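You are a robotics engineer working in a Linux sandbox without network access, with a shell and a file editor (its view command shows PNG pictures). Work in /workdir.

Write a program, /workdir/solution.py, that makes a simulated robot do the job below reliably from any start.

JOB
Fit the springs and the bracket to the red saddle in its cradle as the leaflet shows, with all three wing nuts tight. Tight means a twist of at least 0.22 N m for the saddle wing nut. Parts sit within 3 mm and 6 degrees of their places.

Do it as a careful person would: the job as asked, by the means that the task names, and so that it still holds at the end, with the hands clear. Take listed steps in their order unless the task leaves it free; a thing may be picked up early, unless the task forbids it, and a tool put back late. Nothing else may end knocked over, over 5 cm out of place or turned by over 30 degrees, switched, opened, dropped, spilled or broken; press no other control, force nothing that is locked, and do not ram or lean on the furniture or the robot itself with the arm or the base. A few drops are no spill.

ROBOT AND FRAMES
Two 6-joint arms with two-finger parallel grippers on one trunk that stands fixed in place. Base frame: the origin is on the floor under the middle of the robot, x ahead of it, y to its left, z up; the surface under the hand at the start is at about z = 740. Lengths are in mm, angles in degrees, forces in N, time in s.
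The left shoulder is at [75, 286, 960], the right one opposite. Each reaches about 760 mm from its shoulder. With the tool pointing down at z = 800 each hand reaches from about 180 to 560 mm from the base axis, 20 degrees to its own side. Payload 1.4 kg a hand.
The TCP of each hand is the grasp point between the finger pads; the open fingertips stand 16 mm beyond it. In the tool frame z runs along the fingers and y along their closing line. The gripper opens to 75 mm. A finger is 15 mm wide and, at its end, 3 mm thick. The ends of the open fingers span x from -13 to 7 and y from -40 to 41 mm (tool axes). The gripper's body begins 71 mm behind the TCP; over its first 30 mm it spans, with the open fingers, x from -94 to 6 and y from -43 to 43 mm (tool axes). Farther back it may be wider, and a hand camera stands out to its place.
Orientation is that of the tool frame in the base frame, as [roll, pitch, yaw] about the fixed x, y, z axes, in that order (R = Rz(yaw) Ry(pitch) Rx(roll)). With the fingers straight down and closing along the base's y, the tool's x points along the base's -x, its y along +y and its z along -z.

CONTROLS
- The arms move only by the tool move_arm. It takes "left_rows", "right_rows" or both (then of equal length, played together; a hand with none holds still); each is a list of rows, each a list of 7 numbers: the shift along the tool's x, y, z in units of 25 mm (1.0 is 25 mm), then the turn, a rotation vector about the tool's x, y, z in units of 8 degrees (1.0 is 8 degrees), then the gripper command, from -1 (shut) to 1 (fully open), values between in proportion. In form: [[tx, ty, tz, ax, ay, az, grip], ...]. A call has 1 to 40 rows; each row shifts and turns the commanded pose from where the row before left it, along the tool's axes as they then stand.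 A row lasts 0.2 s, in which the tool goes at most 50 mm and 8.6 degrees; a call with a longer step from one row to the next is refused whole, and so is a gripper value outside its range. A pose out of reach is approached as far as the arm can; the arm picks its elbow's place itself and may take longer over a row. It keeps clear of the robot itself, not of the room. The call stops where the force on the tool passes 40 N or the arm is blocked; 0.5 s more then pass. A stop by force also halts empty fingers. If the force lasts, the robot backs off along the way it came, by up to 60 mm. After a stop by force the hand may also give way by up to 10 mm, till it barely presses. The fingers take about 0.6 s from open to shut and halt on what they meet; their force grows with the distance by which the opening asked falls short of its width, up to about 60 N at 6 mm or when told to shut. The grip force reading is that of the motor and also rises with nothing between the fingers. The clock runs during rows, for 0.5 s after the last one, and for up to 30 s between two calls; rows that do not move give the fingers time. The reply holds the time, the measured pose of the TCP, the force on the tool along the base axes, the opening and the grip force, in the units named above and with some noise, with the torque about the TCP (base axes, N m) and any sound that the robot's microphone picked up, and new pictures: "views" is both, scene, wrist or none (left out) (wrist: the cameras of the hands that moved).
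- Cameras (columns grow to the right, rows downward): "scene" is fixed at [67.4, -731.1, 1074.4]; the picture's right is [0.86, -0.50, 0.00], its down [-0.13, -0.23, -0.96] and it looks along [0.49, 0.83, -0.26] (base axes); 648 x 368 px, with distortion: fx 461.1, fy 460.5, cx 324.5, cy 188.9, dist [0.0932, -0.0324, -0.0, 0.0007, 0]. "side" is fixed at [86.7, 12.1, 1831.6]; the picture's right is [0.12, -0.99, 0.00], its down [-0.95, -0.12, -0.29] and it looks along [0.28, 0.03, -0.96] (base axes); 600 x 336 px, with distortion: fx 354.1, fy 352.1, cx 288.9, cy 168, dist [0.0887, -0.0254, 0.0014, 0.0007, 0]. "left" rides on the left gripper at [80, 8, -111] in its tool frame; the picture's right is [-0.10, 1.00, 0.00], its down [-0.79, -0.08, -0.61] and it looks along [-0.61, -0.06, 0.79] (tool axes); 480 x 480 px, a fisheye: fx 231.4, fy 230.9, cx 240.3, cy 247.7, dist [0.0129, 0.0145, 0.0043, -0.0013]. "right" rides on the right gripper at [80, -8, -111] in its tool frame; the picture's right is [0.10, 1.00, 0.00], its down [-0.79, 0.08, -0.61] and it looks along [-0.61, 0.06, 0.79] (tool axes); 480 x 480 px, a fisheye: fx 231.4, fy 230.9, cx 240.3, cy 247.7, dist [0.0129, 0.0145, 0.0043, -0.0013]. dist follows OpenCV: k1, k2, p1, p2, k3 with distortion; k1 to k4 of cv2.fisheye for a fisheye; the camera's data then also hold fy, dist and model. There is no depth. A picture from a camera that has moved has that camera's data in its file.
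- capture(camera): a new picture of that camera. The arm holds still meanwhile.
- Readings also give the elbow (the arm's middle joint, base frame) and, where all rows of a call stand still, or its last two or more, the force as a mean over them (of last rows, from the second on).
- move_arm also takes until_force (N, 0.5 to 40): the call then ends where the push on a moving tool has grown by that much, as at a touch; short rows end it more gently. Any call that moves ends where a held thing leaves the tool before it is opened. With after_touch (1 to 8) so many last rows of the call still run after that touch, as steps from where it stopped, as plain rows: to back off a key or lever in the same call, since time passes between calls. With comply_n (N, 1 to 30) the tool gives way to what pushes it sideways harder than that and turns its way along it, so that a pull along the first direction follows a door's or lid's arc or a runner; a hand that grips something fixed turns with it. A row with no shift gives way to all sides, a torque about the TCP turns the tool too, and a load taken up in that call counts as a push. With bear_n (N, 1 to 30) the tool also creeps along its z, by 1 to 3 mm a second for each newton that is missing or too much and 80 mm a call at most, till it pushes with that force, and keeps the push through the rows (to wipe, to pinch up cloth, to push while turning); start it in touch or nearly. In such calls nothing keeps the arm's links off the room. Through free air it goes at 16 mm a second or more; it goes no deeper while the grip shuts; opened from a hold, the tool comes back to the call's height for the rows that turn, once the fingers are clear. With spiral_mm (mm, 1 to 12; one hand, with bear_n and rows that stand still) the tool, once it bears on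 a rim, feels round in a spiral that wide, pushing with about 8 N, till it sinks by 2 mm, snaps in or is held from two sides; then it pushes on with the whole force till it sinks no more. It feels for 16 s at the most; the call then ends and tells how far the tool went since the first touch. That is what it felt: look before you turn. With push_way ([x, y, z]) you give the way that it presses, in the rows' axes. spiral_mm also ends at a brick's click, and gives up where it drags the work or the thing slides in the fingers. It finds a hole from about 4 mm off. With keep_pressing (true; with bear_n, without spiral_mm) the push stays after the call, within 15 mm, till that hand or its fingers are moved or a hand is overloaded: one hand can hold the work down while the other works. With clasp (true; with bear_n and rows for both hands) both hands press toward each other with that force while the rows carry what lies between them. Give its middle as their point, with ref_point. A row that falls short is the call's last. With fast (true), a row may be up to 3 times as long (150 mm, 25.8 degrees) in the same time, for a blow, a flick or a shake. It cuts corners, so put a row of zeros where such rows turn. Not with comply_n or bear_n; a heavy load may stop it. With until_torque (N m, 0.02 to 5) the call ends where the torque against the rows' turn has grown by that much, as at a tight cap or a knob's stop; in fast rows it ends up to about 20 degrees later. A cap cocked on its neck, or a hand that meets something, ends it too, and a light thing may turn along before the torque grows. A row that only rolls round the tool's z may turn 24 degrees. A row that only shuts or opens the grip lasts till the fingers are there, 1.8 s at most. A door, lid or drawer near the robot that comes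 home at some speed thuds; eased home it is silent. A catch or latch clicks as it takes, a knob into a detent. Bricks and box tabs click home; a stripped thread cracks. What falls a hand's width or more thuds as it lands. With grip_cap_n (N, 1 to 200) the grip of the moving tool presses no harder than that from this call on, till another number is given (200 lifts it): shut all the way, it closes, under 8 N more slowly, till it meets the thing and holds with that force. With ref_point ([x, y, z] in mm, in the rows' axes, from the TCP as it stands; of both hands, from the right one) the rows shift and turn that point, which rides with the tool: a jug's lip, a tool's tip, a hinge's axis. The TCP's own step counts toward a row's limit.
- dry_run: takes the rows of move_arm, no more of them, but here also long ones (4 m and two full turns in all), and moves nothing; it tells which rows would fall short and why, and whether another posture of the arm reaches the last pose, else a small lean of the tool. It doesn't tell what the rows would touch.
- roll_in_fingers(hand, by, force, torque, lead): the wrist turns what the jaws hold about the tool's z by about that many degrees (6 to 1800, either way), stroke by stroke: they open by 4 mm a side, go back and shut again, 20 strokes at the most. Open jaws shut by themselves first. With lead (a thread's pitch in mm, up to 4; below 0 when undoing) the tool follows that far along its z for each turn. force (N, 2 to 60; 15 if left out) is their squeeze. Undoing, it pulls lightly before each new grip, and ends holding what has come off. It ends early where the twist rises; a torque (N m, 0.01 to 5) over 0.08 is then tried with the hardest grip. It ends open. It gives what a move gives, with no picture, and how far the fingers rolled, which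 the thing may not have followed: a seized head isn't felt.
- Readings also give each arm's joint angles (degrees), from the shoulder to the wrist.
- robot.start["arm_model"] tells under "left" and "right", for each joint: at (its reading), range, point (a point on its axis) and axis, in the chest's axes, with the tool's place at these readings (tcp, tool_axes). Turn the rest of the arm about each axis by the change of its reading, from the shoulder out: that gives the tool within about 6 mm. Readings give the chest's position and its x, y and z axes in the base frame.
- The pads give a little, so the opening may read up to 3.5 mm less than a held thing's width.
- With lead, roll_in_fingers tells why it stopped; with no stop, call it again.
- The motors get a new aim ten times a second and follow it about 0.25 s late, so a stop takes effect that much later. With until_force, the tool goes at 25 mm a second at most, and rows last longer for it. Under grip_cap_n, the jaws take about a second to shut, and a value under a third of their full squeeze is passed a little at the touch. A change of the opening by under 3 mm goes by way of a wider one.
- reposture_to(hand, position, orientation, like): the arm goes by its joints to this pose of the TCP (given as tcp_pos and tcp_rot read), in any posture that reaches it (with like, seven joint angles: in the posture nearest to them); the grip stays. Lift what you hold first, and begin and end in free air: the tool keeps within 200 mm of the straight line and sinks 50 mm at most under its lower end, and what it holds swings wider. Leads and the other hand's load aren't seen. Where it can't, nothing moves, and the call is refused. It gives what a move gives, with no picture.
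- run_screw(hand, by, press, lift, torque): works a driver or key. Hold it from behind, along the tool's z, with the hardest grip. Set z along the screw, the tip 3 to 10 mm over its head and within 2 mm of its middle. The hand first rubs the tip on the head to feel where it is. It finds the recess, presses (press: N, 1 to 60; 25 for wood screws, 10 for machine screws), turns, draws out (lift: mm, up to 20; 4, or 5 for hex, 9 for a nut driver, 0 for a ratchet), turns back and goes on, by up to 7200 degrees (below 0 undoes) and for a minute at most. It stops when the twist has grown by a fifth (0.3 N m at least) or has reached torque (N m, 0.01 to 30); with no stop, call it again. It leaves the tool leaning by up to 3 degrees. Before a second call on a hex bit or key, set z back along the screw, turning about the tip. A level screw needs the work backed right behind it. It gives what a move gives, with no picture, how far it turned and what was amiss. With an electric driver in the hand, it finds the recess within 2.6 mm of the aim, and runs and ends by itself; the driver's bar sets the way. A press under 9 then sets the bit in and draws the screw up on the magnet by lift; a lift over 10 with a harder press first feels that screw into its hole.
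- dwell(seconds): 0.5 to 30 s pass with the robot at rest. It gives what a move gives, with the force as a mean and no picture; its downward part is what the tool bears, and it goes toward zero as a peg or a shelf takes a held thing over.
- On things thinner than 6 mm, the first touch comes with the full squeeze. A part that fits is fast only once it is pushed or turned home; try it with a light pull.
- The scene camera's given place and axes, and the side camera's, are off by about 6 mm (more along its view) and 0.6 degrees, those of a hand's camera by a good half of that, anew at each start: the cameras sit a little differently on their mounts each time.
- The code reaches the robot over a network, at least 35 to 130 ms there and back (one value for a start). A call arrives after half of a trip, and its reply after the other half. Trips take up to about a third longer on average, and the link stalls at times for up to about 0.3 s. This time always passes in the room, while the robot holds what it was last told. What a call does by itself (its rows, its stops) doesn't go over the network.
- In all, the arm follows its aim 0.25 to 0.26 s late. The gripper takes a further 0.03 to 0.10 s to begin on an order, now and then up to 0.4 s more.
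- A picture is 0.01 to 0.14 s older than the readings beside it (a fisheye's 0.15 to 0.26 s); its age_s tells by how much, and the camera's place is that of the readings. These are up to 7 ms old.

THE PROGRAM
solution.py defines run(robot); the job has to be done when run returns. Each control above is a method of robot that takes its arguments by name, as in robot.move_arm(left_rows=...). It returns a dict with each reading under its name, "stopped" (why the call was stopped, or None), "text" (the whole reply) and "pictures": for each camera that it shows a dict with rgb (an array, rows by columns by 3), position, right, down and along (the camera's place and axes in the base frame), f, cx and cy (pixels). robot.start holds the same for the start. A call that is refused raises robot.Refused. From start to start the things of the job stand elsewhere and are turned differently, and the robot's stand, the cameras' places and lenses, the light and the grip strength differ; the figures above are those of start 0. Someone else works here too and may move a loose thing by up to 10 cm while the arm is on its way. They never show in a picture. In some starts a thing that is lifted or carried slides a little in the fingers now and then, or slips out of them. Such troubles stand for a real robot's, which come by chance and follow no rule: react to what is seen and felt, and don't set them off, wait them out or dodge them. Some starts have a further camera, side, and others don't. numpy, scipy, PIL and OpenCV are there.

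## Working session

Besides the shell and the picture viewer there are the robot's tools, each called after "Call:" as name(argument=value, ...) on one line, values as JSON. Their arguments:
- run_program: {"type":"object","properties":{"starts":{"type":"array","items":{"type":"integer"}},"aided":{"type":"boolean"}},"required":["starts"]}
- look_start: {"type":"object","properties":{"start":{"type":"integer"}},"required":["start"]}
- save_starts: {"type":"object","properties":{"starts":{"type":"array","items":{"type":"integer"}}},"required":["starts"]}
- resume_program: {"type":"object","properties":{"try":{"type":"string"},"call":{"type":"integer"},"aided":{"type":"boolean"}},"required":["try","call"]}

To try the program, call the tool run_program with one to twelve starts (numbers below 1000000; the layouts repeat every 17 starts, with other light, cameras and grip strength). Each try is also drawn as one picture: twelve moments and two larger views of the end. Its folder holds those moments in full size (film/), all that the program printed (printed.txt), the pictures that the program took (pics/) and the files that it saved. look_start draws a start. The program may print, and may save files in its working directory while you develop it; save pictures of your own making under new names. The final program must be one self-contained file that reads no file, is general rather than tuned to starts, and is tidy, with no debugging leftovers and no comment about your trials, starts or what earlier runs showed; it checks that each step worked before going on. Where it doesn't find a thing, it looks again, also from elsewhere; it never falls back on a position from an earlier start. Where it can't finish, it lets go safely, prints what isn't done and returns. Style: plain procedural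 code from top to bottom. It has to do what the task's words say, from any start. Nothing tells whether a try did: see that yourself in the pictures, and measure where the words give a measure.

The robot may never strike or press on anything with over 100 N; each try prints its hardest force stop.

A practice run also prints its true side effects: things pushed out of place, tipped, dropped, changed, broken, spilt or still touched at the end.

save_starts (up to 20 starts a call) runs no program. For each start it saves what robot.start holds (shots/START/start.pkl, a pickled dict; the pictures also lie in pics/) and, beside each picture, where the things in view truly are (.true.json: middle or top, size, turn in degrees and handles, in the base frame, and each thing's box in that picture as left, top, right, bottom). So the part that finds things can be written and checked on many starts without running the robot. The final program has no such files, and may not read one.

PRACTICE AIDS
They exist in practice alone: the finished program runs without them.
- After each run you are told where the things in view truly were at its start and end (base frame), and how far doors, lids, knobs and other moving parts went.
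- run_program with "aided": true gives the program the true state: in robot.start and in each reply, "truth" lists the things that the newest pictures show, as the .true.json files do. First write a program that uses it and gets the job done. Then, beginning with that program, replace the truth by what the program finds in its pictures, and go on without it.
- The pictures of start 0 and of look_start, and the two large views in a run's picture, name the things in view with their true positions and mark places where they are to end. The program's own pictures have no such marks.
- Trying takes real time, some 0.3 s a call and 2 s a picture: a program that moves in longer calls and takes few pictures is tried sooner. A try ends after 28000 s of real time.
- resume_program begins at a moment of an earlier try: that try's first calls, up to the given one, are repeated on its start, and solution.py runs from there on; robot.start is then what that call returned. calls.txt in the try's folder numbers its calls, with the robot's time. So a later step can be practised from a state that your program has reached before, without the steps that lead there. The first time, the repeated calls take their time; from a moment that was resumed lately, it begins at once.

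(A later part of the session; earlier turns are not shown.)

```bash
cd /workdir && cat src/10_geometry.py src/20_camera.py
```

```text
from functools import cache, partial

import cv2
import numpy as np
from scipy.spatial.transform import Rotation

HANDS = ("left", "right")
UP = np.array([0.0, 0.0, 1.0])


# ---------------------------------------------------------------- geometry
# A pose is a pair (position, rotation matrix). Lengths are in mm, angles in degrees.

def unit(v):
    return v / (np.linalg.norm(v, axis=-1, keepdims=True) + 1e-12)


def rot(vector):
    return cv2.Rodrigues(np.radians(np.array(vector, float)))[0]


def rotvec(matrix):
    return Rotation.from_matrix(matrix).as_rotvec(degrees=True)


def angle(a, b):
    return np.degrees(np.arccos(np.clip(unit(a) @ unit(b), -1, 1)))


def swing(a, b):
    """The shortest rotation that takes direction a to direction b."""
    return rot(unit(np.cross(a, b) + [1e-9, 0, 0]) * angle(a, b))


def compose(a, b):
    return a[0] + a[1] @ b[0], a[1] @ b[1]


def invert(pose):
    return -pose[1].T @ pose[0], pose[1].T


def apply(pose, points):
    return np.asarray(points) @ pose[1].T + pose[0]


def local(pose, points):
    return (np.asarray(points) - pose[0]) @ pose[1]


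def shifted(pose, by):
    return pose[0] + by, pose[1]


def turned(pose, vector, about):
    turn = rot(vector)
    return about + turn @ (pose[0] - about), turn @ pose[1]


def pointing(yaw, tilt, roll=0):
    """Tool axes: fingers down, leaning by tilt toward the heading yaw, then rolled."""
    return rot([0, 0, yaw]) @ rot([0, 180 - tilt, 0]) @ rot([0, 0, roll])


# ---------------------------------------------------------------- kinematics
# Joints: base turn, shoulder, elbow, wrist pitch, wrist side, roll.

BASE = {"left": np.array([60.0, 300.0, 960.0]), "right": np.array([60.0, -300.0, 960.0])}
SHOULDER, UPPER_ARM, FOREARM, ELBOW_BEND, WRIST = 20.0, 264.0, 252.24, 13.761, 74.0
TOOL = np.array([44.0, 0.0, 166.3])
JOINT_LOW = np.array([-140.0, -85.0, 19.0, -87.0, -86.0, -117.0])
JOINT_HIGH = np.array([140.0, 116.0, 172.0, 87.0, 86.0, 117.0])
LINK_WEIGHT = np.array([12.8, 8.8, 4.5, 3.4, 6.9])


def chain(hand, q):
    """The tool's pose, and a point on and the direction of each joint's axis."""
    plane = rot([0, 0, q[0]])
    pitch = np.radians([q[1], q[1] + q[2] - ELBOW_BEND, q[1] + q[2] + q[3]])
    links = np.outer(np.sin(pitch), plane[:, 0]) + np.outer(np.cos(pitch), UP)
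    points = np.cumsum([BASE[hand], SHOULDER * plane[:, 0], UPPER_ARM * links[0],
                        FOREARM * links[1], WRIST * links[2], np.zeros(3)], axis=0)
    wrist = plane @ rot([0, q[1] + q[2] + q[3], 0])
    tool = wrist @ rot([q[4], 0, 0]) @ rot([0, 0, q[5]])
    axes = np.array([UP, plane[:, 1], plane[:, 1], plane[:, 1], wrist[:, 0], tool[:, 2]])
    return (points[5] + tool @ TOOL, tool), points, axes


def forward(hand, q):
    return chain(hand, q)[0]


def inverse(hand, pose):
    """Joint angles for one pose or a stack of them; out of reach, the elbow leaves its range."""
    position, tool = pose
    w = position - tool @ TOOL - BASE[hand]
    turn = np.arctan2(w[..., 1], w[..., 0])
    cos, sin = np.cos(turn)[..., None], np.sin(turn)[..., None]
    out = cos * tool[..., 0, :] + sin * tool[..., 1, :]
    side = cos * tool[..., 1, :] - sin * tool[..., 0, :]
    pitch = np.arctan2(out[..., 2], tool[..., 2, 2]) % (2 * np.pi)
    u = np.hypot(w[..., 0], w[..., 1]) - SHOULDER - WRIST * np.sin(pitch)
    v = w[..., 2] - WRIST * np.cos(pitch)
    stretch = (u * u + v * v - UPPER_ARM ** 2 - FOREARM ** 2) / (2 * UPPER_ARM * FOREARM)
    bend = np.arccos(np.clip(stretch, -1, 1))
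    shoulder = np.arctan2(u, v) - np.arctan2(FOREARM * np.sin(bend), UPPER_ARM + FOREARM * np.cos(bend))
    elbow = bend + np.radians(ELBOW_BEND)
    return np.degrees(np.stack([turn, shoulder, elbow - np.maximum(stretch - 1, 0), pitch - shoulder - elbow,
                                -np.arcsin(np.clip(side[..., 2], -1, 1)),
                                np.arctan2(side[..., 0], side[..., 1])], axis=-1))


def gravity_torque(hand, q):
    """The torque (N m) that the arm's weight puts on each joint."""
    (_, tool), points, axes = chain(hand, q)
    centres = np.vstack([(points[1:5] + points[2:6]) / 2, points[5] + tool @ [5, 0, 70]])
    borne = np.triu(np.ones((6, 5)), -1) * LINK_WEIGHT
    lever = borne @ centres - borne.sum(1)[:, None] * points
    return (lever[:, 0] * axes[:, 1] - lever[:, 1] * axes[:, 0]) / 1000


# ---------------------------------------------------------------- true hand and camera poses
# The readings come from the motors. Each arm's errors are one vector: six joint offsets, six
# flexes (degrees per N m), six backlashes, the camera's shift and turn on its mount, and the
# shift of the whole arm.

MOUNT = {"left": (np.array([80.3, 8.0, -111.0]), rot([-28.44, -31.36, 91.78])),
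         "right": (np.array([80.3, -8.0, -111.0]), rot([-30.56, -27.70, 81.11]))}
USUAL_ERROR = np.r_[np.zeros(6), 0, 0.055, 0.045, 0.4, 1.3, 0, 0.14, 0.02, 0, 0, 0.08, 0.06, np.zeros(9)]
ERROR_SPREAD = np.r_[0.5, 0.5, 0.5, 4, 4, 4, 1e-3, 0.015, 0.015, 0.06, 0.25, 1e-3,
                     0.03, 0.01, 1e-3, 1e-3, 0.02, 0.02, 4, 2, 4, 0.3, 0.3, 0.3, 50, 50, 50]
MIDDLE_POSTURE = np.array([0.0, 25, 85, 70, 0, 0])
TIP = 16.0
FULL_OPENING = 75.0
# Cuts through a finger, as (z, x of its front, x of its back, thickness).
FINGER_SECTIONS = [(TIP, 5.6, -6.5, 3.0), (-4, 6.0, -23, 6.4), (-42, 7.0, -55, 19.0), (-60, 8.0, -70, 21.5)]

arms = {hand: {"error": USUAL_ERROR.copy()} for hand in HANDS}


def true_tool(hand, q, lag, error):
    play = np.tanh(lag / 0.1)
    bent = q + error[:6] + error[6:12] * gravity_torque(hand, q) - error[12:18] * play
    return shifted(forward(hand, bent), error[24:])


def true_mount(hand, error):
    return MOUNT[hand][0] + error[18:21], rot(error[21:24]) @ MOUNT[hand][1]


def project(picture, points, camera=None):
    x = local(camera or picture["camera"], points)
    r = np.hypot(x[..., 0], x[..., 1]) + 1e-9
    theta = np.arctan2(r, x[..., 2])
    scale = theta * np.polyval(picture["lens"], theta * theta) / r
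    return picture["middle"] + picture["focus"] * scale[..., None] * x[..., :2]


def lens_rays(picture, pixels):
    """Directions, in the camera's own axes, in which these pixels look."""
    xy = (pixels - picture["middle"]) / picture["focus"]
    bent = np.linalg.norm(xy, axis=-1, keepdims=True) + 1e-9
    theta = bent
    for _ in range(6):
        theta = bent / np.polyval(picture["lens"], theta * theta)
    return np.concatenate([np.sin(theta) * xy / bent, np.cos(theta)], axis=-1)


def on_level(picture, pixels, z):
    eye, axes = picture["camera"]
    rays = lens_rays(picture, np.asarray(pixels, float)) @ axes.T
    return eye + rays * (z - eye[2]) / np.minimum(rays[..., 2:], -1e-3)


def sample(image, pixels, method=cv2.INTER_LINEAR):
    pixels = np.asarray(pixels, np.float32)
    if pixels.ndim == 2:
        return cv2.remap(image, pixels[None], None, method)[0]
    return cv2.remap(image, pixels, None, method)


def open_view(picture):
    """Mask of the pixels that show the room and not the gripper or the lens's rim."""
    mask = np.zeros(picture["rgb"].shape[:2], np.uint8)
    cv2.circle(mask, tuple(int(v) for v in picture["middle"]), int(1.1 * picture["focus"][0]), 1, -1)
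    mount = true_mount(picture["hand"], arms[picture["hand"]]["error"])
    pieces = [[(x, y, -58) for x in (8, -90) for y in np.linspace(-60, 60, 9)]
              + [(8, -60, -100), (8, 60, -100), (-10, -45, -190), (-10, 45, -190)]]
    for side in (-1, 1):
        for pair in zip(FINGER_SECTIONS, FINGER_SECTIONS[1:]):
            pieces.append([(x, side * (picture["width"] / 2 + y), z)
                           for z, front, back, thick in pair for x in (front, back) for y in (0, thick)])
    for corners in pieces:
        hull = cv2.convexHull(np.int32(16 * project(picture, np.array(corners), mount)))
        cv2.fillConvexPoly(mask, hull, 0, shift=4)
    return cv2.erode(mask, np.ones((3, 3)), borderValue=0)


def locate_picture(picture):
    hand = picture["hand"]
    error = arms[hand]["error"]
    picture["tool"] = true_tool(hand, picture["q"], picture["lag"], error)
    picture["camera"] = compose(picture["tool"], true_mount(hand, error))
    picture["open"] = open_view(picture)


def make_picture(hand, shot, q, lag, width):
    colour = cv2.GaussianBlur(np.float32(shot["rgb"]) / 255, (0, 0), 0.6)
    picture = {"hand": hand, "q": q, "lag": lag, "width": width, "rgb": shot["rgb"], "colour": colour,
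               "dark": -np.log(colour[..., :2].mean(2) + 0.3), "red": colour @ np.float32([1.5, -2.5, 0.8]),
               "middle": np.array([shot["cx"], shot["cy"]]), "focus": np.array([shot["f"], shot["fy"]]),
               "lens": np.r_[np.asarray(shot["dist"])[::-1], 1.0]}
    locate_picture(picture)
    return picture


# ---------------------------------------------------------------- fitting outlines to pictures
# An outline is a list of (points, tangents, outward directions, channel). In a named channel the
# thing is brighter than its surroundings; in "colour" any change counts as an edge.

def polyline(corners, spacing):
    """Evenly spread points along a line through the corners, and their tangents."""
    corners = np.array(corners, float)
    points, tangents = [], []
    for a, b in zip(corners, corners[1:]):
        n = max(1, int(round(np.linalg.norm(b - a) / spacing)))
        points.append(a + (np.arange(n)[:, None] + 0.5) / n * (b - a))
        tangents.append(np.tile(unit(b - a), (n, 1)))
    return np.vstack(points), np.vstack(tangents)


def find_edges(picture, points, tangents, outward, channel, reach):
    """For each point: how far off its edge lies (px), how strong it is, and that distance's gradient."""
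    steps = np.vstack([np.zeros(3), 0.05 * np.eye(3)])
    pixels = project(picture, points[:, None] + steps)
    slope = (pixels[:, 1:] - pixels[:, :1]) / 0.05
    along = np.einsum("ni,nij->nj", tangents, slope)
    normal = unit(along[:, ::-1] * [1, -1])
    normal *= np.where(np.einsum("ni,nij,nj->n", outward, slope, normal) < 0, -1, 1)[:, None]
    offsets = np.arange(-reach - 1, reach + 1.01, 0.5)
    line = pixels[:, :1] + offsets[:, None] * normal[:, None]
    profile = sample(picture[channel], line, cv2.INTER_CUBIC)
    drop = profile[:, :-2] - profile[:, 2:]
    if channel == "colour":
        drop = np.linalg.norm(drop, axis=2) / (profile.mean((1, 2))[:, None] + 0.3)
    visible = sample(picture["open"], line, cv2.INTER_NEAREST)
    before, peak, after = drop[:, :-2], drop[:, 1:-1], drop[:, 2:]
    merit = np.where((peak >= before) & (peak > after), np.maximum(peak, 0), 0) * visible[:, :-4] * visible[:, 4:]
    best = (np.arange(len(points)), (np.sqrt(merit) * np.exp(-0.5 * (offsets[2:-2] / reach) ** 2)).argmax(1))
    fine = 0.25 * (before[best] - after[best]) / np.minimum(before[best] - 2 * peak[best] + after[best], -1e-6)
    strength = np.where(visible[:, len(offsets) // 2] > 0, merit[best], np.nan)
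    return offsets[2:-2][best[1]] + np.clip(fine, -0.25, 0.25), strength, np.einsum("nij,nj->ni", slope, normal)


def fit_pose(outline, pose, pictures, spread, reaches, prior=None, axes=np.eye(3)):
    """Move a thing till its outline lies on the pictures' edges.

    outline(eye) gives the outline in the thing's frame. spread tells how far the thing may shift
    and turn from the prior pose, along the given axes. Returns the pose and the share of the
    visible outline that lies on an edge."""
    prior = prior or pose
    hold = np.kron(np.eye(2), axes.T) / np.array(spread, float)[:, None]
    support = 0.0
    for reach in reaches:
        rows, misses = [hold], [hold @ np.r_[prior[0] - pose[0], rotvec(prior[1] @ pose[1].T)]]
        found = total = 0
        for picture in pictures:
            for points, tangents, outward, channel in outline(local(pose, picture["camera"][0])):
                if len(points) == 0:
                    continue
                arm = points @ pose[1].T
                miss, strength, slope = find_edges(picture, pose[0] + arm, tangents @ pose[1].T,
                                                   outward @ pose[1].T, channel, reach)
                trust = np.clip(np.nan_to_num(strength) / 0.12 - 0.15, 0, 1)
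                scale = 0.2 * reach
                weight = trust / np.sqrt(1 + (miss / (1.5 * scale)) ** 2) / (2 * scale)
                rows.append(weight[:, None] * np.c_[slope, np.radians(np.cross(arm, slope))])
                misses.append(weight * miss)
                found += (np.sqrt(trust) * np.exp(-miss ** 2)).sum()
                total += np.isfinite(strength).sum()
        step = np.linalg.lstsq(np.vstack(rows), np.concatenate(misses), rcond=None)[0]
        pose = pose[0] + step[:3], rot(step[3:]) @ pose[1]
        support = found / max(total, 20)
    return pose, support


# ---------------------------------------------------------------- self-calibration

def finger_outline(width):
    outline = []
    for side in (-1, 1):
        corners = np.array([(-35, 0.95, -18), (-15.8, 0.65, 4.5), (-6.3, 0.15, TIP), (5.5, 0.15, TIP),
                            (5.5, 2.83, TIP), (5.65, 6.25, -4)])
        corners[:, 1] = side * (corners[:, 1] + width / 2)
        points, tangents = polyline(corners, 2.0)
        outward = side * np.cross(tangents, [-0.6, 0, 0.8])
        outline.append((points, tangents, outward, "dark"))
    return outline


def fingertips_seen(pictures):
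    """Where the middle between the open fingertips lies in the frame of their hand's camera."""
    bare = dict(pictures[0], camera=MOUNT[pictures[0]["hand"]], open=np.ones_like(pictures[0]["open"]),
                dark=np.float32(np.percentile([picture["dark"] for picture in pictures], 30, axis=0)))
    outline = finger_outline(FULL_OPENING)
    pose, _ = fit_pose(lambda eye: outline, (np.zeros(3), np.eye(3)), [bare],
                       [5, 3, 5, 0.3, 0.3, 0.3], [24, 18, 14, 10, 6, 4, 2, 1.5])
    return local(bare["camera"], apply(pose, [0, 0, TIP]))


def level_grid(low, high, z, step=1.0):
    x, y = np.meshgrid(np.arange(low[0], high[0], step), np.arange(low[1], high[1], step), indexing="ij")
    return np.stack([x, y, np.full_like(x, z)], axis=-1)


def bench_features(picture):
    """SIFT features of the picture laid flat on the bench: their rays, looks and rough places."""
    eye = picture["camera"][0]
    grid = level_grid(eye[:2] - [150, 350], eye[:2] + [400, 350], BOARD_TOP)
    pixels = project(picture, grid)
    flat = np.uint8(sample(picture["rgb"], pixels, cv2.INTER_CUBIC) @ np.float32([0, 0.4, 0.6]))
    mask = sample(cv2.erode(picture["open"], np.ones((19, 19))), pixels, cv2.INTER_NEAREST)
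    sift = cv2.SIFT_create(1500, contrastThreshold=0.015)
    spots = {spot.pt: cv2.KeyPoint(*spot.pt, spot.size, 0, 0, spot.octave)
             for spot in sift.detect(flat, mask) if spot.size < 14}
    spots, looks = sift.compute(flat, list(spots.values()))
    if len(spots) < 10:
        return None
    places = grid[0, 0] + np.array([(spot.pt[1], spot.pt[0], 0) for spot in spots])
    return unit(local(picture["camera"], places)), np.sqrt(looks / looks.sum(1, keepdims=True)), np.float32(places)


def match_features(pictures):
    """Pairs of picture numbers, and the two rays that see the same spot in them."""
    features = [(i, f) for i, f in enumerate(map(bench_features, pictures)) if f]
    pairs, rays = [], []
    for n, (i, a) in enumerate(features):
        for j, b in features[:n]:
            apart = np.maximum(np.abs(a[2][:, :1] - b[2][:, 0]), np.abs(a[2][:, 1:2] - b[2][:, 1])) > 80
            unlike = 1 - a[1] @ b[1].T + apart
            best = unlike.argmin(1)
            first, second = np.partition(unlike, 1, axis=1)[:, :2].T
            good = (unlike.min(0)[best] == first) & (first < 0.09) & (first < 0.56 * second)
            pairs += [(i, j)] * int(good.sum())
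            rays.append(np.stack([a[0][good], b[0][best[good]]], axis=1))
    return np.array(pairs), np.vstack(rays)


def calibrate(pictures, matches, scales, surface=None):
    """Find both arms' errors, so that the fingertips are where they are seen and rays to the same
    spot meet; with surface, which gives the bench's height at any place, they meet on the bench."""
    tips = {hand: fingertips_seen([p for p in pictures if p["hand"] == hand]) for hand in HANDS}
    pairs, rays = matches

    def sight_lines(errors):
        cameras = [compose(true_tool(p["hand"], p["q"], p["lag"], errors[p["hand"]]),
                           true_mount(p["hand"], errors[p["hand"]])) for p in pictures]
        return (np.array([camera[0] for camera in cameras])[pairs],
                (np.array([camera[1] for camera in cameras])[pairs] @ rays[..., None])[..., 0])

    def landings(eyes, seen, z):
        return eyes + seen * (z - eyes[..., 2:]) / seen[..., 2:]

    def misfits(x):
        errors = dict(zip(HANDS, x.reshape(2, -1)))
        eyes, seen = sight_lines(errors)
        baseline = unit(eyes[:, :1] - eyes[:, 1:])
        normals = np.cross(baseline, seen)
        gaps = (normals[:, 0] * seen[:, 1]).sum(1) / np.sqrt((normals ** 2).sum((1, 2))) * pictures[0]["focus"][0]
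        parallax = (np.diff(landings(eyes, seen, levels), axis=1) * baseline).sum((1, 2)) * seen[:, :, 2].prod(1)
        fingers = [local(true_mount(hand, errors[hand]), [0, 0, TIP]) - tips[hand] for hand in HANDS]
        drift = [true_tool(hand, MIDDLE_POSTURE, 0, errors[hand])[0] - forward(hand, MIDDLE_POSTURE)[0]
                 for hand in HANDS]
        return np.r_[gaps, parallax[flat], np.ravel(fingers) / 0.1, np.ravel(drift) / 5,
                     ((x.reshape(2, -1) - USUAL_ERROR) / ERROR_SPREAD).ravel()]

    x = np.concatenate([arms[hand]["error"] for hand in HANDS])
    levels, flat = 0.0, np.zeros(len(pairs), bool)
    if surface:
        eyes, seen = sight_lines(dict(zip(HANDS, x.reshape(2, -1))))
        levels = surface(landings(eyes, seen, BOARD_TOP).mean(1))[:, None, None]
        apart = np.linalg.norm(np.diff(landings(eyes, seen, levels), axis=1), axis=(1, 2))
        flat = (levels.ravel() < BOARD_TOP + 7) & (apart < 1 + 0.05 * np.linalg.norm(eyes[:, 0] - eyes[:, 1], axis=1))
    count = len(pairs) + flat.sum()
    free = np.flatnonzero(np.tile(ERROR_SPREAD, 2) > 2e-3)
    for scale in scales:
        now = misfits(x)
        slopes = np.array([(misfits(x + 0.01 * np.eye(len(x))[k]) - now) / 0.01 for k in free]).T
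        weight, step = np.ones(len(now)), np.zeros(len(free))
        for _ in range(5):
            gaps = (now + slopes @ step)[:count]
            weight[:count] = 1 / (1 + (gaps / scale) ** 2) / (1 + scale) ** 2
            step = np.linalg.solve((slopes.T * weight) @ slopes, -slopes.T @ (now * weight))
        x[free] += step
    for hand, error in zip(HANDS, x.reshape(2, -1)):
        arms[hand]["error"] = error
    for picture in pictures:
        locate_picture(picture)
    return np.median(np.abs(gaps)) < 0.6
```

```bash
cd /workdir && cat src/30_bench.py src/40_parts.py src/50_motion.py
```

```text
# ---------------------------------------------------------------- the saddle and the bench round it
# The saddle's frame lies on the floor under its middle, with the nose toward -y.

TABLE_TOP, BOARD_TOP, CRADLE_TOP, PAN_TOP, RIM_TOP, STUD_TOP = 740.0, 749.0, 752.0, 757.0, 769.0, 822.0
TABLE_FRONT, TABLE_BACK = -189.0, 318.0
SADDLE_CIRCLES = [(60.0, 95.0), (-116.0, 39.5)]
STUDS = np.array([[58.0, 61.5], [-58.0, 61.5], [0.0, -123.5]])
PEGS = [(0, -162)] + [(side * x, y) for x, y in ((45, -130), (103, 59), (43, 152)) for side in (-1, 1)]
# Blocks as (x from, x to, y from, y to, top): the cradle, the parts board and its three ridges.
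BLOCKS = [(-111, 111, -178, 178, CRADLE_TOP), (-147, 170, -404, -212, BOARD_TOP)] + [
    (-64, -32, y - 4, y + 4, 757.0) for y in (-372, -308, -244)]
# Room left to the neighbouring jobs, and the leaflets, which lean back from LEAFLET_FOOT.
NEIGHBOURS = [(-15, 130, -770, -620, 900), (-80, 100, -900, -790, 800), (-152, -38, 438, 750, 805),
              (0, 170, 458, 545, 950), (-35, 450, 600, 750, 1020)]
LEAFLETS, LEAFLET_FOOT = [(-212, 212), (-900, -474)], 125.0
MAP_LOW, MAP_HIGH = np.array([-350.0, -900.0]), np.array([450.0, 750.0])

bench = {}


def saddle_rim(count=90):
    """Points round the saddle's rim, and their outward directions."""
    (rear, big), (nose, small) = SADDLE_CIRCLES
    lean = np.arcsin((big - small) / (rear - nose))
    back, front = np.linspace(-lean, np.pi + lean, count // 2), np.linspace(np.pi + lean, 2 * np.pi - lean, count // 6)
    share = np.linspace(0, 1, count // 6 + 2)[1:-1]
    turn = np.r_[back, 0 * share + back[-1], front, 0 * share + front[-1]]
    blend = np.r_[0 * back, share, 0 * front + 1, 1 - share]
    outward = np.c_[np.cos(turn), np.sin(turn), 0 * turn]
    centres = np.c_[0 * blend, rear + blend * (nose - rear), 0 * blend + RIM_TOP]
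    return centres + outward * (big + blend * (small - big))[:, None], outward


def saddle_outline(eye):
    points, outward = saddle_rim()
    far = (unit(points - eye) * outward).sum(1) > -0.05
    return [(points[far], np.cross(UP, outward[far]), outward[far], "red")]


def fixed_heights():
    """Height map of the fixed things, 1 mm a cell, in the saddle's frame."""
    x, y, heights = np.moveaxis(np.float32(level_grid(MAP_LOW, MAP_HIGH, TABLE_TOP)), 2, 0)
    heights = np.ascontiguousarray(heights)
    heights[(x < TABLE_FRONT) | (x > TABLE_BACK)] = 0
    for x0, x1, y0, y1, top in BLOCKS + NEIGHBOURS:
        heights[(x >= x0) & (x <= x1) & (y >= y0) & (y <= y1)] = top
    for y0, y1 in LEAFLETS:
        sheet = (x >= LEAFLET_FOOT) & (y >= y0) & (y <= y1)
        heights[sheet] = np.minimum(TABLE_TOP + 20 + 1.7 * (x[sheet] - LEAFLET_FOOT), 1020)
    rim = np.int32(saddle_rim()[0][:, :2] - MAP_LOW + 0.5)[:, ::-1]
    cv2.fillConvexPoly(heights, rim, PAN_TOP)
    cv2.polylines(heights, [rim], True, RIM_TOP, 4)
    for x, y in np.int32(np.array(PEGS) - MAP_LOW):
        cv2.circle(heights, (y, x), 7, RIM_TOP + 1, -1)
    return heights


def height_at(points, heights=None):
    cells = np.clip(local(bench["frame"], points)[..., :2], MAP_LOW, MAP_HIGH - 1) - MAP_LOW + 0.5
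    return (bench["heights"] if heights is None else heights)[cells[..., 0].astype(int), cells[..., 1].astype(int)]


def find_saddle(pictures):
    """The saddle's rough pose: where its shape best covers the red in the pictures, or None."""
    grid = level_grid([0, -700], [900, 800], RIM_TOP - 8, 5.0)
    votes, seen = 0.0, 0.2
    for picture in pictures:
        pixels = project(picture, grid)
        red, green, blue = np.moveaxis(sample(picture["colour"], pixels) + 0.02, 2, 0)
        weight = sample(picture["open"], pixels, cv2.INTER_NEAREST) * unit(grid - picture["camera"][0])[..., 2] ** 2
        votes = votes + 10 * weight * np.where((red > 1.4 * green) & (red * blue > 1.35 * green ** 2), 1, -1)
        seen = seen + 10 * weight
    best, pose = 0.4, None
    for yaw in range(0, 360, 5):
        shape = np.zeros((81, 81), np.float32)
        cv2.fillConvexPoly(shape, np.int32((saddle_rim()[0] @ rot([0, 0, yaw]).T)[:, 1::-1] / 5 + 40.5), 1)
        border = cv2.dilate(shape, np.ones((11, 11))) - shape
        score = cv2.filter2D(np.float32(votes / seen), -1, (shape / shape.sum() - border / border.sum()) / 2)
        if score.max() > best:
            best, pose = score.max(), (grid.reshape(-1, 3)[score.argmax()] * [1, 1, 0], rot([0, 0, yaw]))
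    return pose


# ---------------------------------------------------------------- the parts' shapes
# A part's frame lies in the middle of its underside, as fitted. Its round body is a list of tubes:
# (inner radius, outer radius below, outer radius above, z from, z to).

TUBES = {"pad": [(4.4, 16, 16, 0, 7), (4.4, 9.5, 9.5, 7, 10.5), (4.4, 9.5, 7.3, 10.5, 13)],
         "spring": [(10.5, 14, 14, 0, 40)],
         "spacer": [(10.3, 13, 13, 0, 43)],
         "cup": [(4.4, 7.3, 9.5, 0, 2.5), (4.4, 9.5, 9.5, 2.5, 7), (4.4, 15.5, 15.5, 7, 10)],
         "bracket": [(9, 11.2, 11.2, 4, 74)],
         "washer": [(4.5, 11, 11, 0, 2)],
         "nut": [(3.9, 8.5, 7.15, 0, 11)],
         "block": [(3, 15, 15, 0, 72)],
         "stud": [(0, 4, 4, -20, -1), (0, 4, 3, -1, 0)]}
WING = np.array([(7.5, 3.3), (15, 6.5), (19.5, 10), (20.5, 21), (18.5, 23), (14, 23), (11.5, 20.5), (7, 11)])
WING_THICKNESS, PLATE_THICKNESS = 3.8, 4.0
POST = np.array([0.0, -8.5])
PLATE = np.array([(15, -130), (15, 55), (74, 55), (74, 85), (-74, 85), (-74, 55), (-15, 55), (-15, -130)], float)

parts = []


def within(polygon, u, v):
    inside = np.zeros(np.shape(u), bool)
    for (u0, v0), (u1, v1) in zip(polygon, np.roll(polygon, 1, axis=0)):
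        if v0 != v1:
            inside ^= ((v0 > v) != (v1 > v)) & (u < u0 + (v - v0) * (u1 - u0) / (v1 - v0))
    return inside


def solid(kind, points):
    x, y, z = np.moveaxis(points, -1, 0)
    r = np.hypot(x, y)
    inside = np.zeros(r.shape, bool)
    for hole, below, above, z0, z1 in TUBES[kind]:
        inside |= (z >= z0) & (z <= z1) & (r >= hole) & (r <= below + (z - z0) / (z1 - z0) * (above - below))
    if kind == "nut":
        inside |= (np.abs(y) < WING_THICKNESS / 2) & within(WING, np.abs(x), z)
    if kind == "bracket":
        inside |= (z >= 0) & (z <= PLATE_THICKNESS) & within(PLATE, x, y)
    return inside


def circle(count):
    turn = np.arange(count) * 2 * np.pi / count
    return np.c_[np.cos(turn), np.sin(turn), 0 * turn]


@cache
def skin(kind, spacing):
    """Points all over a part's surface."""
    points = []
    for hole, below, above, z0, z1 in TUBES[kind]:
        corners = [(hole, z0), (below, z0), (above, z1), (hole, z1)]
        for r, z in np.vstack([corners, polyline(corners + corners[:1], spacing)[0]]):
            points.append(r * circle(int(6.3 * r / spacing) + 4) + z * UP)
    if kind in ("nut", "bracket"):
        polygon = WING if kind == "nut" else PLATE
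        flat = level_grid(polygon.min(0), polygon.max(0), 0, spacing).reshape(-1, 3)[:, :2]
        flat = np.vstack([flat[within(polygon, *flat.T)], polygon, polyline([*polygon, polygon[0]], spacing)[0]])
        if kind == "nut":
            points += [np.insert(flat * [side, 1], 1, y * WING_THICKNESS / 2, axis=1)
                       for side in (-1, 1) for y in np.linspace(-1, 1, int(WING_THICKNESS / spacing) + 2)]
        else:
            points += [np.insert(flat, 2, z, axis=1) for z in (0, PLATE_THICKNESS)]
    return np.vstack(points)


def height_of(kind):
    return WING[:, 1].max() if kind == "nut" else TUBES[kind][-1][4]


def middle(part):
    return apply(part["pose"], UP * height_of(part["kind"]) / 2)


def part_outline(kind, eye):
    """The edges of a part that show from eye: a dark part's contour, and a metal part's rims too."""
    channel = {"pad": "dark", "bracket": "dark"}.get(kind, "colour")
    edges = []
    for hole, below, above, z0, z1 in TUBES[kind]:
        for r, z, face in ((below, z0, -1), (above, z1, 1)):
            ring = circle(int(2 * r) + 8)
            sight = unit(eye - r * ring - z * UP)
            end_shows = face * sight[:, 2] > 0
            side_shows = (sight * (ring + UP * (below - above) / (z1 - z0))).sum(1) > 0
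            rim = end_shows & (channel == "colour") & (kind != "stud")
            keep = rim | ((end_shows != side_shows) & (channel == "dark" or z1 - z0 > 3 or kind == "stud"))
            edges.append(np.c_[r * ring + z * UP, np.cross(UP, ring), ring + 0.3 * face * UP, rim][keep])
            ring = circle(int(2 * hole) + 8)
            if rim.all() and face * sight[0, 2] > 0.3:
                edges.append(np.c_[hole * ring + z * UP, np.cross(UP, ring), 0.3 * face * UP - ring, ring[:, 2] + 1])
        for side in (-1, 1) if z1 - z0 > 3 and np.hypot(*eye[:2]) > 0.25 * abs(eye[2]) else ():
            out = rot(UP * side * np.degrees(np.arccos(min(1, below / np.hypot(*eye[:2]))))) @ unit(eye * [1, 1, 0])
            points, tangents = polyline([below * out + z0 * UP, above * out + z1 * UP], 2.5)
            edges.append(np.c_[points, tangents, 0 * points + out, 0 * points[:, 0]])
    if kind == "nut":
        for side in (-1, 1):
            points, tangents = polyline(np.insert(WING * [side, 1], 1, 0, axis=1), 2.5)
            out = side * np.cross([0, 1, 0], tangents)
            face = -np.sign(((eye - points) * out).sum(1) * eye[1])[:, None] * np.array([0, 1, 0])
            edges.append(np.c_[points + face * WING_THICKNESS / 2, tangents, out + face, 0 * points[:, 0]])
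    if kind == "bracket":
        lines = [polyline(np.insert([*PLATE, PLATE[0]], 2, 0, axis=1), 5)]
        lines += [(5 * circle(12) + [*(hole - POST), 0], np.cross(circle(12), UP)) for hole in STUDS]
        for points, tangents in lines:
            out = np.cross(tangents, UP)
            face = -np.sign(((eye - points) * out).sum(1))[:, None] * UP
            edges.append(np.c_[points + (face + UP) * PLATE_THICKNESS / 2, tangents, out + face, 0 * points[:, 0]])
    points, tangents, outward, rim = np.split(np.vstack(edges), [3, 6, 9], axis=1)
    steps = np.r_[0.3, 0.7, np.arange(1.2, 110 if kind == "bracket" else 45, 1.2)]
    sight = unit(eye - points)[:, None] * steps[:, None]
    beside = (points + 0.5 * unit(outward))[:, None]
    keep = ~solid(kind, beside + sight).any(1) & ((rim[:, 0] > 0) | ~solid(kind, beside - sight).any(1))
    keep &= ~solid(kind, points + 0.2 * outward * [-1, -1, 1]) | (rim[:, 0] == 0)
    return [(points[keep], tangents[keep], outward[keep], channel)]


def map_obstacles(without=None):
    """Bring the height maps up to date: with every thing as it is, and with every thing widened."""
    heights = bench["heights"].copy()
    for x, y in np.int32(STUDS - MAP_LOW + 0.5):
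        cv2.circle(heights, (y, x), 4, STUD_TOP, -1)
    for part in parts:
        if part is not without:
            points = local(bench["frame"], apply(part["pose"], skin(part["kind"], 0.8)))
            cells = np.int32(np.clip(points[:, :2], MAP_LOW, MAP_HIGH - 1) - MAP_LOW + 0.5)
            np.maximum.at(heights, tuple(cells.T), points[:, 2])
    bench["near"] = cv2.dilate(heights, np.ones((3, 3)))
    bench["wide"] = cv2.dilate(heights, cv2.getStructuringElement(cv2.MORPH_ELLIPSE, (23, 23)))


# ---------------------------------------------------------------- moving an arm
# "aim" is the commanded posture. Friction holds each joint till its aim is STICKING degrees away.

STICKING = np.array([0.4, 0.7, 0.55, 0.45, 0.38, 0.4])
PARKED = {"left": np.array([35.0, -10, 95, 75, 0, 0]), "right": np.array([-35.0, -10, 95, 75, 0, 0])}


def take_readings(reply):
    for hand in HANDS:
        axes = Rotation.from_euler("xyz", reply[hand + "_tcp_rot"], degrees=True).as_matrix()
        arms[hand].update(q=inverse(hand, (np.array(reply[hand + "_tcp_pos"]), axes)),
                          width=reply[hand + "_gripper_width"], force=np.array(reply[hand + "_wrist_force"]),
                          torque=np.array(reply[hand + "_wrist_torque"]))


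def joints(hand):
    arm = arms[hand]
    return arm["q"] - arm["error"][12:18] * np.tanh((arm["aim"] - arm["q"]) / 0.1)


def tool_pose(hand, q=None):
    return true_tool(hand, joints(hand) if q is None else q, 0, arms[hand]["error"])


def posture(hand, pose):
    """The joint angles that truly put the tool at this pose."""
    error = arms[hand]["error"]
    q = inverse(hand, shifted(pose, -error[24:])) - error[:6]
    return q - error[6:12] * gravity_torque(hand, q - error[6:12] * gravity_torque(hand, q))


def joint_room(hand, poses):
    """How many degrees the joints are from their limits, for a pose or a stack of them."""
    error = arms[hand]["error"]
    q = inverse(hand, shifted(poses, -error[24:])) - error[:6]
    return np.minimum(q - JOINT_LOW, JOINT_HIGH - q).min(-1)


def play(robot, hand, path, opening=None, **options):
    """Command the postures of the path, one row each, with more rows where a step is too long."""
    arm = arms[hand]
    arm["opening"] = arm["opening"] if opening is None else opening
    grip = float(np.clip(2 * arm["opening"] / FULL_OPENING - 1, -1, 1))
    rows, aims, pose, todo = [], [arm["aim"]], forward(hand, arm["aim"]), list(path)
    while todo:
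        following = forward(hand, todo[0])
        shift, turn = local(pose, following[0]), rotvec(pose[1].T @ following[1])
        pieces = int(max(np.linalg.norm(shift) / 49, np.linalg.norm(turn) / 8.5)) + 1
        if pieces > 1:
            todo[:1] = np.linspace(aims[-1], todo[0], pieces + 1)[1:]
            continue
        rows.append([float(v) for v in (*shift / 25, *turn / 8, grip)])
        aims.append(todo.pop(0))
        pose = following
    for first in range(0, len(rows), 40):
        reply = robot.move_arm(**{hand + "_rows": rows[first:first + 40]}, **options)
        take_readings(reply)
        arm["aim"] = arm["q"] if reply["stopped"] else aims[min(first + 40, len(rows))]
        if reply["stopped"]:
            return False
    return True


def set_fingers(robot, hand, opening, **options):
    play(robot, hand, [arms[hand]["aim"]] * 2, opening, **options)
    return arms[hand]["width"]


def take_picture(robot, hand):
    arm = arms[hand]
    shot = robot.capture(camera=hand)["pictures"][hand]
    return make_picture(hand, shot, arm["q"], arm["aim"] - arm["q"], arm["width"])


def tool_points(width):
    """Points on the ends of the fingers, and points on the rest of the hand and its camera."""
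    heights, front, back, thick = np.array(FINGER_SECTIONS[::-1]).T

    def fingers(levels, spacing):
        return [(x, side * (width / 2 + y), z) for z in levels for side in (-1, 1)
                for rear in [np.interp(z, heights, back)] for y in (0, np.interp(z, heights, thick))
                for x in np.linspace(rear, np.interp(z, heights, front), int((6 - rear) / spacing) + 2)]

    body = [(x, y, z) for x in np.linspace(-94, 8, 6) for y in np.linspace(-50, 50, 6) for z in (-68, -100)]
    camera = [(80 + 19 * np.sin(a), y, -111 + 19 * np.cos(a)) for a in np.arange(-1.2, 3, 0.6) for y in (-18, 0, 18)]
    bar = [(x, y, -125) for x in (20, 40, 60) for y in (-15, 15)]
    return np.array(fingers((TIP, 12, 7, 1, -6, -14), 5)), np.array(fingers((-28, -44, -60), 18) + body + camera + bar)


def clearance(poses, width, load=None):
    """For a stack of tool poses: the least height of the fingers' ends and the load over the things
    on the bench, and that of the rest of the hand."""
    ends, rest = tool_points(width)
    gaps = []
    for points, heights in ((ends if load is None else np.vstack([ends, load]), "near"), (rest, "wide")):
        places = poses[0][:, None] + points @ np.swapaxes(poses[1], 1, 2)
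        gaps.append((places[..., 2] - height_at(places, bench[heights])).min(1))
    return gaps


def stack(poses):
    return np.array([pose[0] for pose in poses]), np.array([pose[1] for pose in poses])


def raised(hand, q, by):
    """The posture with the hand lifted by so much, drawn in as far as that takes."""
    pose = forward(hand, q)
    inward = unit((BASE[hand] - pose[0]) * [1, 1, 0])
    for back in np.arange(0, 2 * by, 5.0):
        lifted = inverse(hand, shifted(pose, by * UP + back * inward))
        if lifted[2] > JOINT_LOW[2]:
            return np.clip(lifted, JOINT_LOW, JOINT_HIGH)
    return q


def route(hand, goal, width, load=None):
    """The lowest path to the posture that stays well clear of the things on the bench."""
    start = arms[hand]["aim"]
    ends, rest = tool_points(width)
    points = np.vstack([ends[::3], rest] + ([] if load is None else [load]))
    best = None
    for first, second in sorted(np.ndindex(5, 5), key=sum):
        corners = [start, raised(hand, start, 9 * first ** 2), raised(hand, goal, 9 * second ** 2), goal]
        path = np.vstack([np.linspace(a, b, int(np.abs(b - a).max() / 1.5) + 2) for a, b in zip(corners, corners[1:])])
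        places = np.array([apply(tool_pose(hand, q), points) for q in path])
        gaps = (places[..., 2] - height_at(places, bench["wide"])).min(1)
        spare = gaps.min() - min(18, gaps[0] - 1, gaps[-1] - 1)
        if best is None or spare > best[0]:
            best = spare, corners[1:]
        if spare >= 0:
            break
    return best[1]


def travel(robot, hand, goal, opening=None, load=None):
    """Go to a posture through free air, after the other arm has made room."""
    other = HANDS[hand == "left"]
    if np.abs(arms[other]["aim"] - PARKED[other]).max() > 3:
        play(robot, other, route(other, PARKED[other], arms[other]["width"]))
    path = route(hand, goal, max(arms[hand]["width"], opening or 0), load)
    return play(robot, hand, path + [goal], opening)
```

```bash
cd /workdir && cat dev/mk.sh dev/rec.py dev/e1.py dev/lib.py dev/mont.py dev/t_cal.py
```

```text
#!/bin/bash
cd /workdir; cat src/*.py dev/rec.py "$@" > solution.py; python -m py_compile solution.py
# dev recorder: wraps the robot, logs every call to log.pkl (append mode) and log.txt
import pickle, time, traceback, types
np.set_printoptions(suppress=True, precision=2, linewidth=250)
REC = {'n': 0, 'clock': 0, 'truth': [], 't0': time.time(), 'pics': 0}
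def log(*a):
    with open('log.txt', 'a') as f: print('[%d %.0f]' % (REC['n'], REC['clock']), *[('%.2f' % x if isinstance(x, (float, np.floating)) else x) for x in a], file=f)
def dump(**e):
    with open('log.pkl', 'ab') as f: pickle.dump(dict(e, n=REC['n']), f)
def note_truth(T):
    for t in T or []:
        REC['truth'] = [k for k in REC['truth'] if not (k['name'] == t['name'] and np.abs(np.array(k['centre']) - t['centre']).max() < 8)] + [t]
_take_picture, _play = take_picture, play
def take_picture(robot, hand):
    p = _take_picture(robot, hand); REC['pics'] += 1; p['n'] = REC['n']
    dump(kind='pic', hand=hand, shot=REC['shot'], q=p['q'], lag=p['lag'], width=p['width'], truth=REC['now'], error=arms[hand]['error'].copy())
    return p
def play(robot, hand, path, opening=None, **o):
    r = _play(robot, hand, path, opening, **o)
    dump(kind='move', hand=hand, **{k: arms[hand][k] for k in ('q', 'aim', 'width', 'force', 'torque')})
    return r
def recorded(robot):
    def wrap(name):
        def f(**k):
            r = getattr(robot, name)(**k); REC['n'] += 1; REC['last'] = r
            REC['clock'] = r.get('clock', REC['clock'])
            if name == 'capture':
                REC['shot'] = r['pictures'][k['camera']]; REC['now'] = r.get('truth'); note_truth(r.get('truth'))
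            elif r.get('stopped'): log('STOPPED', r['stopped'])
            if name != 'capture':
                for l in r['text'].split('\n'):
                    if 'sound' in l or 'thud' in l or 'click' in l or 'crack' in l or 'short' in l: log('TEXT', l)
            return r
        return f
    note_truth(robot.start.get('truth'))
    return types.SimpleNamespace(start=robot.start, Refused=robot.Refused, **{n: wrap(n) for n in ('move_arm', 'capture', 'dwell', 'roll_in_fingers')})
def run(robot):
    try: main(recorded(robot))
    except Exception: log(traceback.format_exc()); print(traceback.format_exc()[-600:])
    log('END real %.0f s, pics %d' % (time.time() - REC['t0'], REC['pics']))
def survey0(robot):
    take_readings(robot.start)
    for h in HANDS: arms[h].update(aim=arms[h]['q'],opening=75.)
    P=[]
    play(robot,'right',[PARKED['right']])
    for h in HANDS:
        sg=np.array([1,1,1,1,1,1] if h=='left' else [-1,1,1,1,-1,-1])
        for q in HIGH:
            play(robot,h,[sg*np.array(q,float)]*3);P.append(take_picture(robot,h))
        if h=='left': play(robot,h,[PARKED[h]])
    M=match_features(P);ok=calibrate(P,M,(10,5,2,1))
    bench['heights']=fixed_heights();S=find_saddle(P);bench['frame'],sup=fit_pose(saddle_outline,S,P,[20,20,5,.001,.001,5],[8,4,2]);map_obstacles()
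    log('rough',ok,len(M[0]),bench['frame'][0],rotvec(bench['frame'][1]),sup)
    bench['wide']=np.maximum(bench['wide'],808)
    for h,views in VIEWS.items():
        for x,y,height,lean,side,roll in views:
            q=view_posture(h,apply(bench['frame'],[x,y,TABLE_TOP]),height,lean,side,roll)
            if q is None: log('no view',h,x,y);continue
            travel(robot,h,q);P.append(take_picture(robot,h))
    t=time.time();M=match_features(P);calibrate(P,M,(10,5,2,1));S=find_saddle(P);S,sup=fit_pose(saddle_outline,S,P,[20,20,5,.001,.001,5],[8,4,2]);bench['frame']=S
    ok=calibrate(P,M,(3,1.5,.7,.4,.4),height_at)
    S,sup=fit_pose(saddle_outline,S,P,[20,20,5,.001,.001,5],[8,4,2,1.5]);bench['frame']=(S[0]*[1,1,0],np.eye(3))
    log('cal',ok,time.time()-t,len(M[0]),S[0],rotvec(S[1]),sup)
    for h in HANDS: log(arms[h]['error'])
    dump(kind='cal',error={h:arms[h]['error'] for h in HANDS},frame=bench['frame'])
    bench['truth']=REC['truth'];map_obstacles()
    return P
HIGH=[[-50,20,85,60,0,0],[-55,27,80,62,-20,60],[-15,25,78,55,20,-60],[-10,10,95,60,0,0]]
VIEWS={'right':[(-90,-450,190,0,0,0),(40,-470,200,10,15,-50),(200,-400,190,20,0,0),(220,-290,190,20,-10,35),(60,-300,170,10,0,0),(0,-330,190,0,20,70),(-110,-300,170,0,-15,-60),(-120,-160,180,10,0,0),(30,-190,190,20,-10,-30),(0,-60,220,25,10,30)],
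       'left':[(0,330,230,0,0,0),(20,300,230,15,-15,-60),(0,80,200,0,15,60),(40,60,190,20,0,0),(-120,40,190,0,-10,-40),(0,-60,200,5,-20,-75),(-120,-130,180,0,0,0),(10,-150,190,20,10,40),(-70,-280,190,15,0,0),(50,-280,200,25,-10,-25)]}
def view_posture(hand,target,distance,tilt,side=0,roll=0):
    heading=np.degrees(np.arctan2(*(target-BASE[hand])[1::-1]))
    sight=rot([0,-15,0])@UP
    C=[(abs(dt)/10+dd/30+(1-k)*3,rot([0,0,heading])@rot([side*k,0,0])@pointing(0,tilt+dt,roll*k),distance+dd) for dt in range(-10,51,5) for dd in range(0,200,15) for k in (1,.5,0)]
    cost=np.array([c[0] for c in C]);poses=stack([(target-R@(MOUNT[hand][0]+sight*d),R) for _,R,d in C])
    ok=(joint_room(hand,poses)>2)&(np.minimum(*clearance(poses,75))>bench.get('room',25))
    if not ok.any(): return None
    i=np.where(ok,cost,1e9).argmin()
    return posture(hand,(poses[0][i],poses[1][i]))
def main(robot):
    survey0(robot);bench['room']=8
    for xy in STUDS:
        for tilt,d in ((10,150),(40,130)):
            q=view_posture('left',apply(bench['frame'],[*xy,800]),d,tilt)
            if q is not None: travel(robot,'left',q);take_picture(robot,'left')
    T=list(REC['truth'])
    for name in ('saddle bracket','saddle wing nut','rubber pad','spring cup','coil spring','nose spacer','saddle washer'):
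        h='left' if 'bracket' in name else 'right'
        ts=sorted([t for t in T if t['name']==name],key=lambda t:abs(np.linalg.norm((t['centre']-BASE[h])[:2])-400)-3*t['tilt'])
        for t in ts[:2 if 'nut' in name else 1]:
            for tilt,roll in ((-10,0),(42,0),(30,70)):
                q=view_posture(h,np.array(t['centre']),100,tilt,0,roll)
                if q is not None: travel(robot,h,q);take_picture(robot,h);log('closeup',name,t['centre'],t['tilt'])
    h='left';q=posture(h,(apply(bench['frame'],[0,0,870]),pointing(-15,15)));travel(robot,h,q);log('sweep')
    for a in list(np.arange(0,2.01,.2))+list(np.arange(1.8,-2.01,-.2))+list(np.arange(-1.9,.5,.1)):
        play(robot,h,[q+a*np.array([.7,1,-1,1,.7,.7])])
import pickle,glob,time,sys,json,os
for _f in sorted(glob.glob('/workdir/src/*.py')): exec(compile(open(_f).read(),_f,'exec'))
np.set_printoptions(suppress=True, precision=2, linewidth=200)
def rd(r,h): return np.array(r[h+'_tcp_pos'],float),Rotation.from_euler('xyz',r[h+'_tcp_rot'],degrees=True).as_matrix()
def old_pics(s,cal=True,run='004'):
    L=pickle.load(open(f'/workdir/runs/{run}_start{s}/log.pkl','rb'));P=[];T={}
    for h in HANDS: arms[h]['error']=pickle.load(open(f'/workdir/tmp/cal{s}.pkl','rb'))[h] if cal else USUAL_ERROR.copy()
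    for e in L:
        h=e['hand'];q=inverse(h,rd(e['read'],h));P.append(make_picture(h,e['pic'],q,inverse(h,e['cmd'])-q,e['read'][h+'_gripper_width']))
        for t in e['truth']:
            if not any(k[0]==t['name'] and np.abs(np.array(k[1])-t['centre']).max()<4 for k in T): T[(t['name'],tuple(t['centre']))]=t
    return P,list(T.values())
def grid_img(ims,cols):
    ims=list(ims)
    while len(ims)%cols: ims.append(ims[0]*0)
    return np.vstack([np.hstack(ims[i:i+cols]) for i in range(0,len(ims),cols)])
def zoom(p,X,size,n=600):
    e=p['camera'][0];d=unit(np.array(X,float)-e);r=unit(np.cross(d,UP));dn=np.cross(d,r)
    u=np.linspace(-size/2,size/2,n);g=X+u[None,:,None]*r+u[:,None,None]*dn
    return np.ascontiguousarray(sample(p['rgb'],project(p,g),cv2.INTER_LANCZOS4)[...,::-1])
def ortho(P,low,high,z,step=1.0,power=4):
    g=level_grid(low,high,z,step);acc=0;ws=1e-30
    for p in P:
        px=project(p,g);d=g-p['camera'][0];r=np.linalg.norm(d,axis=-1)
        w=sample(cv2.erode(p['open'],np.ones((9,9))),px,cv2.INTER_NEAREST)*((-d[...,2]/r)/(r/200))**power
        acc=acc+sample(p['rgb'],px,cv2.INTER_CUBIC)*w[...,None];ws=ws+w
    return np.ascontiguousarray(np.uint8(acc/ws[...,None])[...,::-1])
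def layout(s):
    T=[]
    for f in sorted(glob.glob(f'/workdir/shots/{s%17}/pics/*.true.json')):
        for t in json.load(open(f))['things']:
            if not any(k['name']==t['name'] and np.abs(np.array(k['centre'])-t['centre']).max()<4 for k in T): T.append(t)
    return T
def load(d):
    L=[]
    with open(f'/workdir/runs/{d}/log.pkl','rb') as f:
        while True:
            try: L.append(pickle.load(f))
            except Exception: return L
def pics_of(L,lo=0,hi=10**9):
    c=[e for e in L if e['kind']=='cal'];P=[]
    if c: bench['frame']=c[0]['frame']
    if 'heights' not in bench: bench['heights']=fixed_heights()
    for e in L:
        if e['kind']=='pic' and lo<=e['n']<=hi:
            arms[e['hand']]['error']=c[0]['error'][e['hand']] if c and e['n']<=c[0]['n'] else e['error']
            p=make_picture(e['hand'],e['shot'],e['q'],e['lag'],e['width']);p['truth']=e['truth'];p['n']=e['n'];P.append(p)
    return P
import sys,cv2,numpy as np
# usage: mont.py out cols scale [crop=x0,y0,x1,y1] [rot] files...
out,cols,sc=sys.argv[1],int(sys.argv[2]),float(sys.argv[3]); fs=sys.argv[4:]
crop=None;rot=False
if fs[0].startswith('crop='): crop=[int(x) for x in fs[0][5:].split(',')]; fs=fs[1:]
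if fs[0]=='rot': rot=True; fs=fs[1:]
ims=[]
for f in fs:
    im=cv2.imread(f)
    if crop: im=im[crop[1]:crop[3],crop[0]:crop[2]]
    if rot: im=im[::-1,::-1]
    im=cv2.resize(im,None,fx=sc,fy=sc,interpolation=cv2.INTER_CUBIC)
    if ims and im.shape!=ims[0].shape: im=cv2.resize(im,ims[0].shape[1::-1])
    cv2.putText(im,f.split('/')[-1][:-4],(4,14),0,0.5,(0,255,255),1); ims.append(im)
while len(ims)%cols: ims.append(ims[0]*0)
cv2.imwrite(out,np.vstack([np.hstack(ims[i:i+cols]) for i in range(0,len(ims),cols)]))
exec(open('dev/lib.py').read())
cv2.setNumThreads(1)
def cloud(P,M):
    pairs,rays=M
    e=np.array([p['camera'][0] for p in P])[pairs];d=(np.array([p['camera'][1] for p in P])[pairs]@rays[...,None])[...,0]
    A=np.eye(3)-d[...,None]*d[...,None,:];X=np.linalg.solve(A.sum(1),(A@e[...,None]).sum(1))[...,0]
    gap=np.linalg.norm((A[:,0]@(X-e[:,0])[...,None])[...,0],axis=1)
    ok=(gap<.5)&((d[:,0]*d[:,1]).sum(1)<np.cos(.3));hs=np.array([p['hand']=='left' for p in P])[pairs].sum(1)
    return X[ok],hs[ok]
bench['heights']=fixed_heights()
if 'nocradle' in os.environ: bench['heights'][bench['heights']==CRADLE_TOP]=800
for s in map(int,sys.argv[1:]):
    P,T=old_pics(s,False)
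    f=f'tmp/match{s}.pkl'
    if not os.path.exists(f): pickle.dump(match_features(P),open(f,'wb'))
    M=pickle.load(open(f,'rb'))
    t=time.time();calibrate(P,M,(10,5,2,1));S=find_saddle(P);S,sup=fit_pose(saddle_outline,S,P,[20,20,5,.001,.001,5],[8,4,2]);bench['frame']=S
    ok=calibrate(P,M,(3,1.5,.7,.4,.4),height_at);t=time.time()-t
    S,sup=fit_pose(saddle_outline,S,P,[20,20,5,.001,.001,5],[8,4,2,1.5])
    pickle.dump({'S':S,**{h:arms[h]['error'] for h in HANDS}},open(f'tmp/cal{s}.pkl','wb'))
    X,hs=cloud(P,M);X=local((S[0]*[1,1,0],S[1]),X);pickle.dump((X,hs),open(f'tmp/cloud{s}.pkl','wb'))
    print(s,ok,'%.1fs'%t,np.bincount(hs),S[0],rotvec(S[1]),'%.2f'%sup,[t['centre'] for t in T if t['name']=='red saddle'])
    for h in HANDS: print('  ',arms[h]['error'][[0,1,2,3,4,5,7,8,9,10,12,13,16,17,18,19,20,21,22,23,24,25,26]])
    z=[]
    for x0,x1,y0,y1,top in BLOCKS[:2]+[(-180,100,-600,-410,740),(-180,100,190,400,740)]:
        k=(X[:,0]>x0)&(X[:,0]<x1)&(X[:,1]>y0)&(X[:,1]<y1)&(abs(X[:,2]-top)<6);z.append(np.percentile(X[k,2],[25,50,75]))
    print('  ',*z)
```

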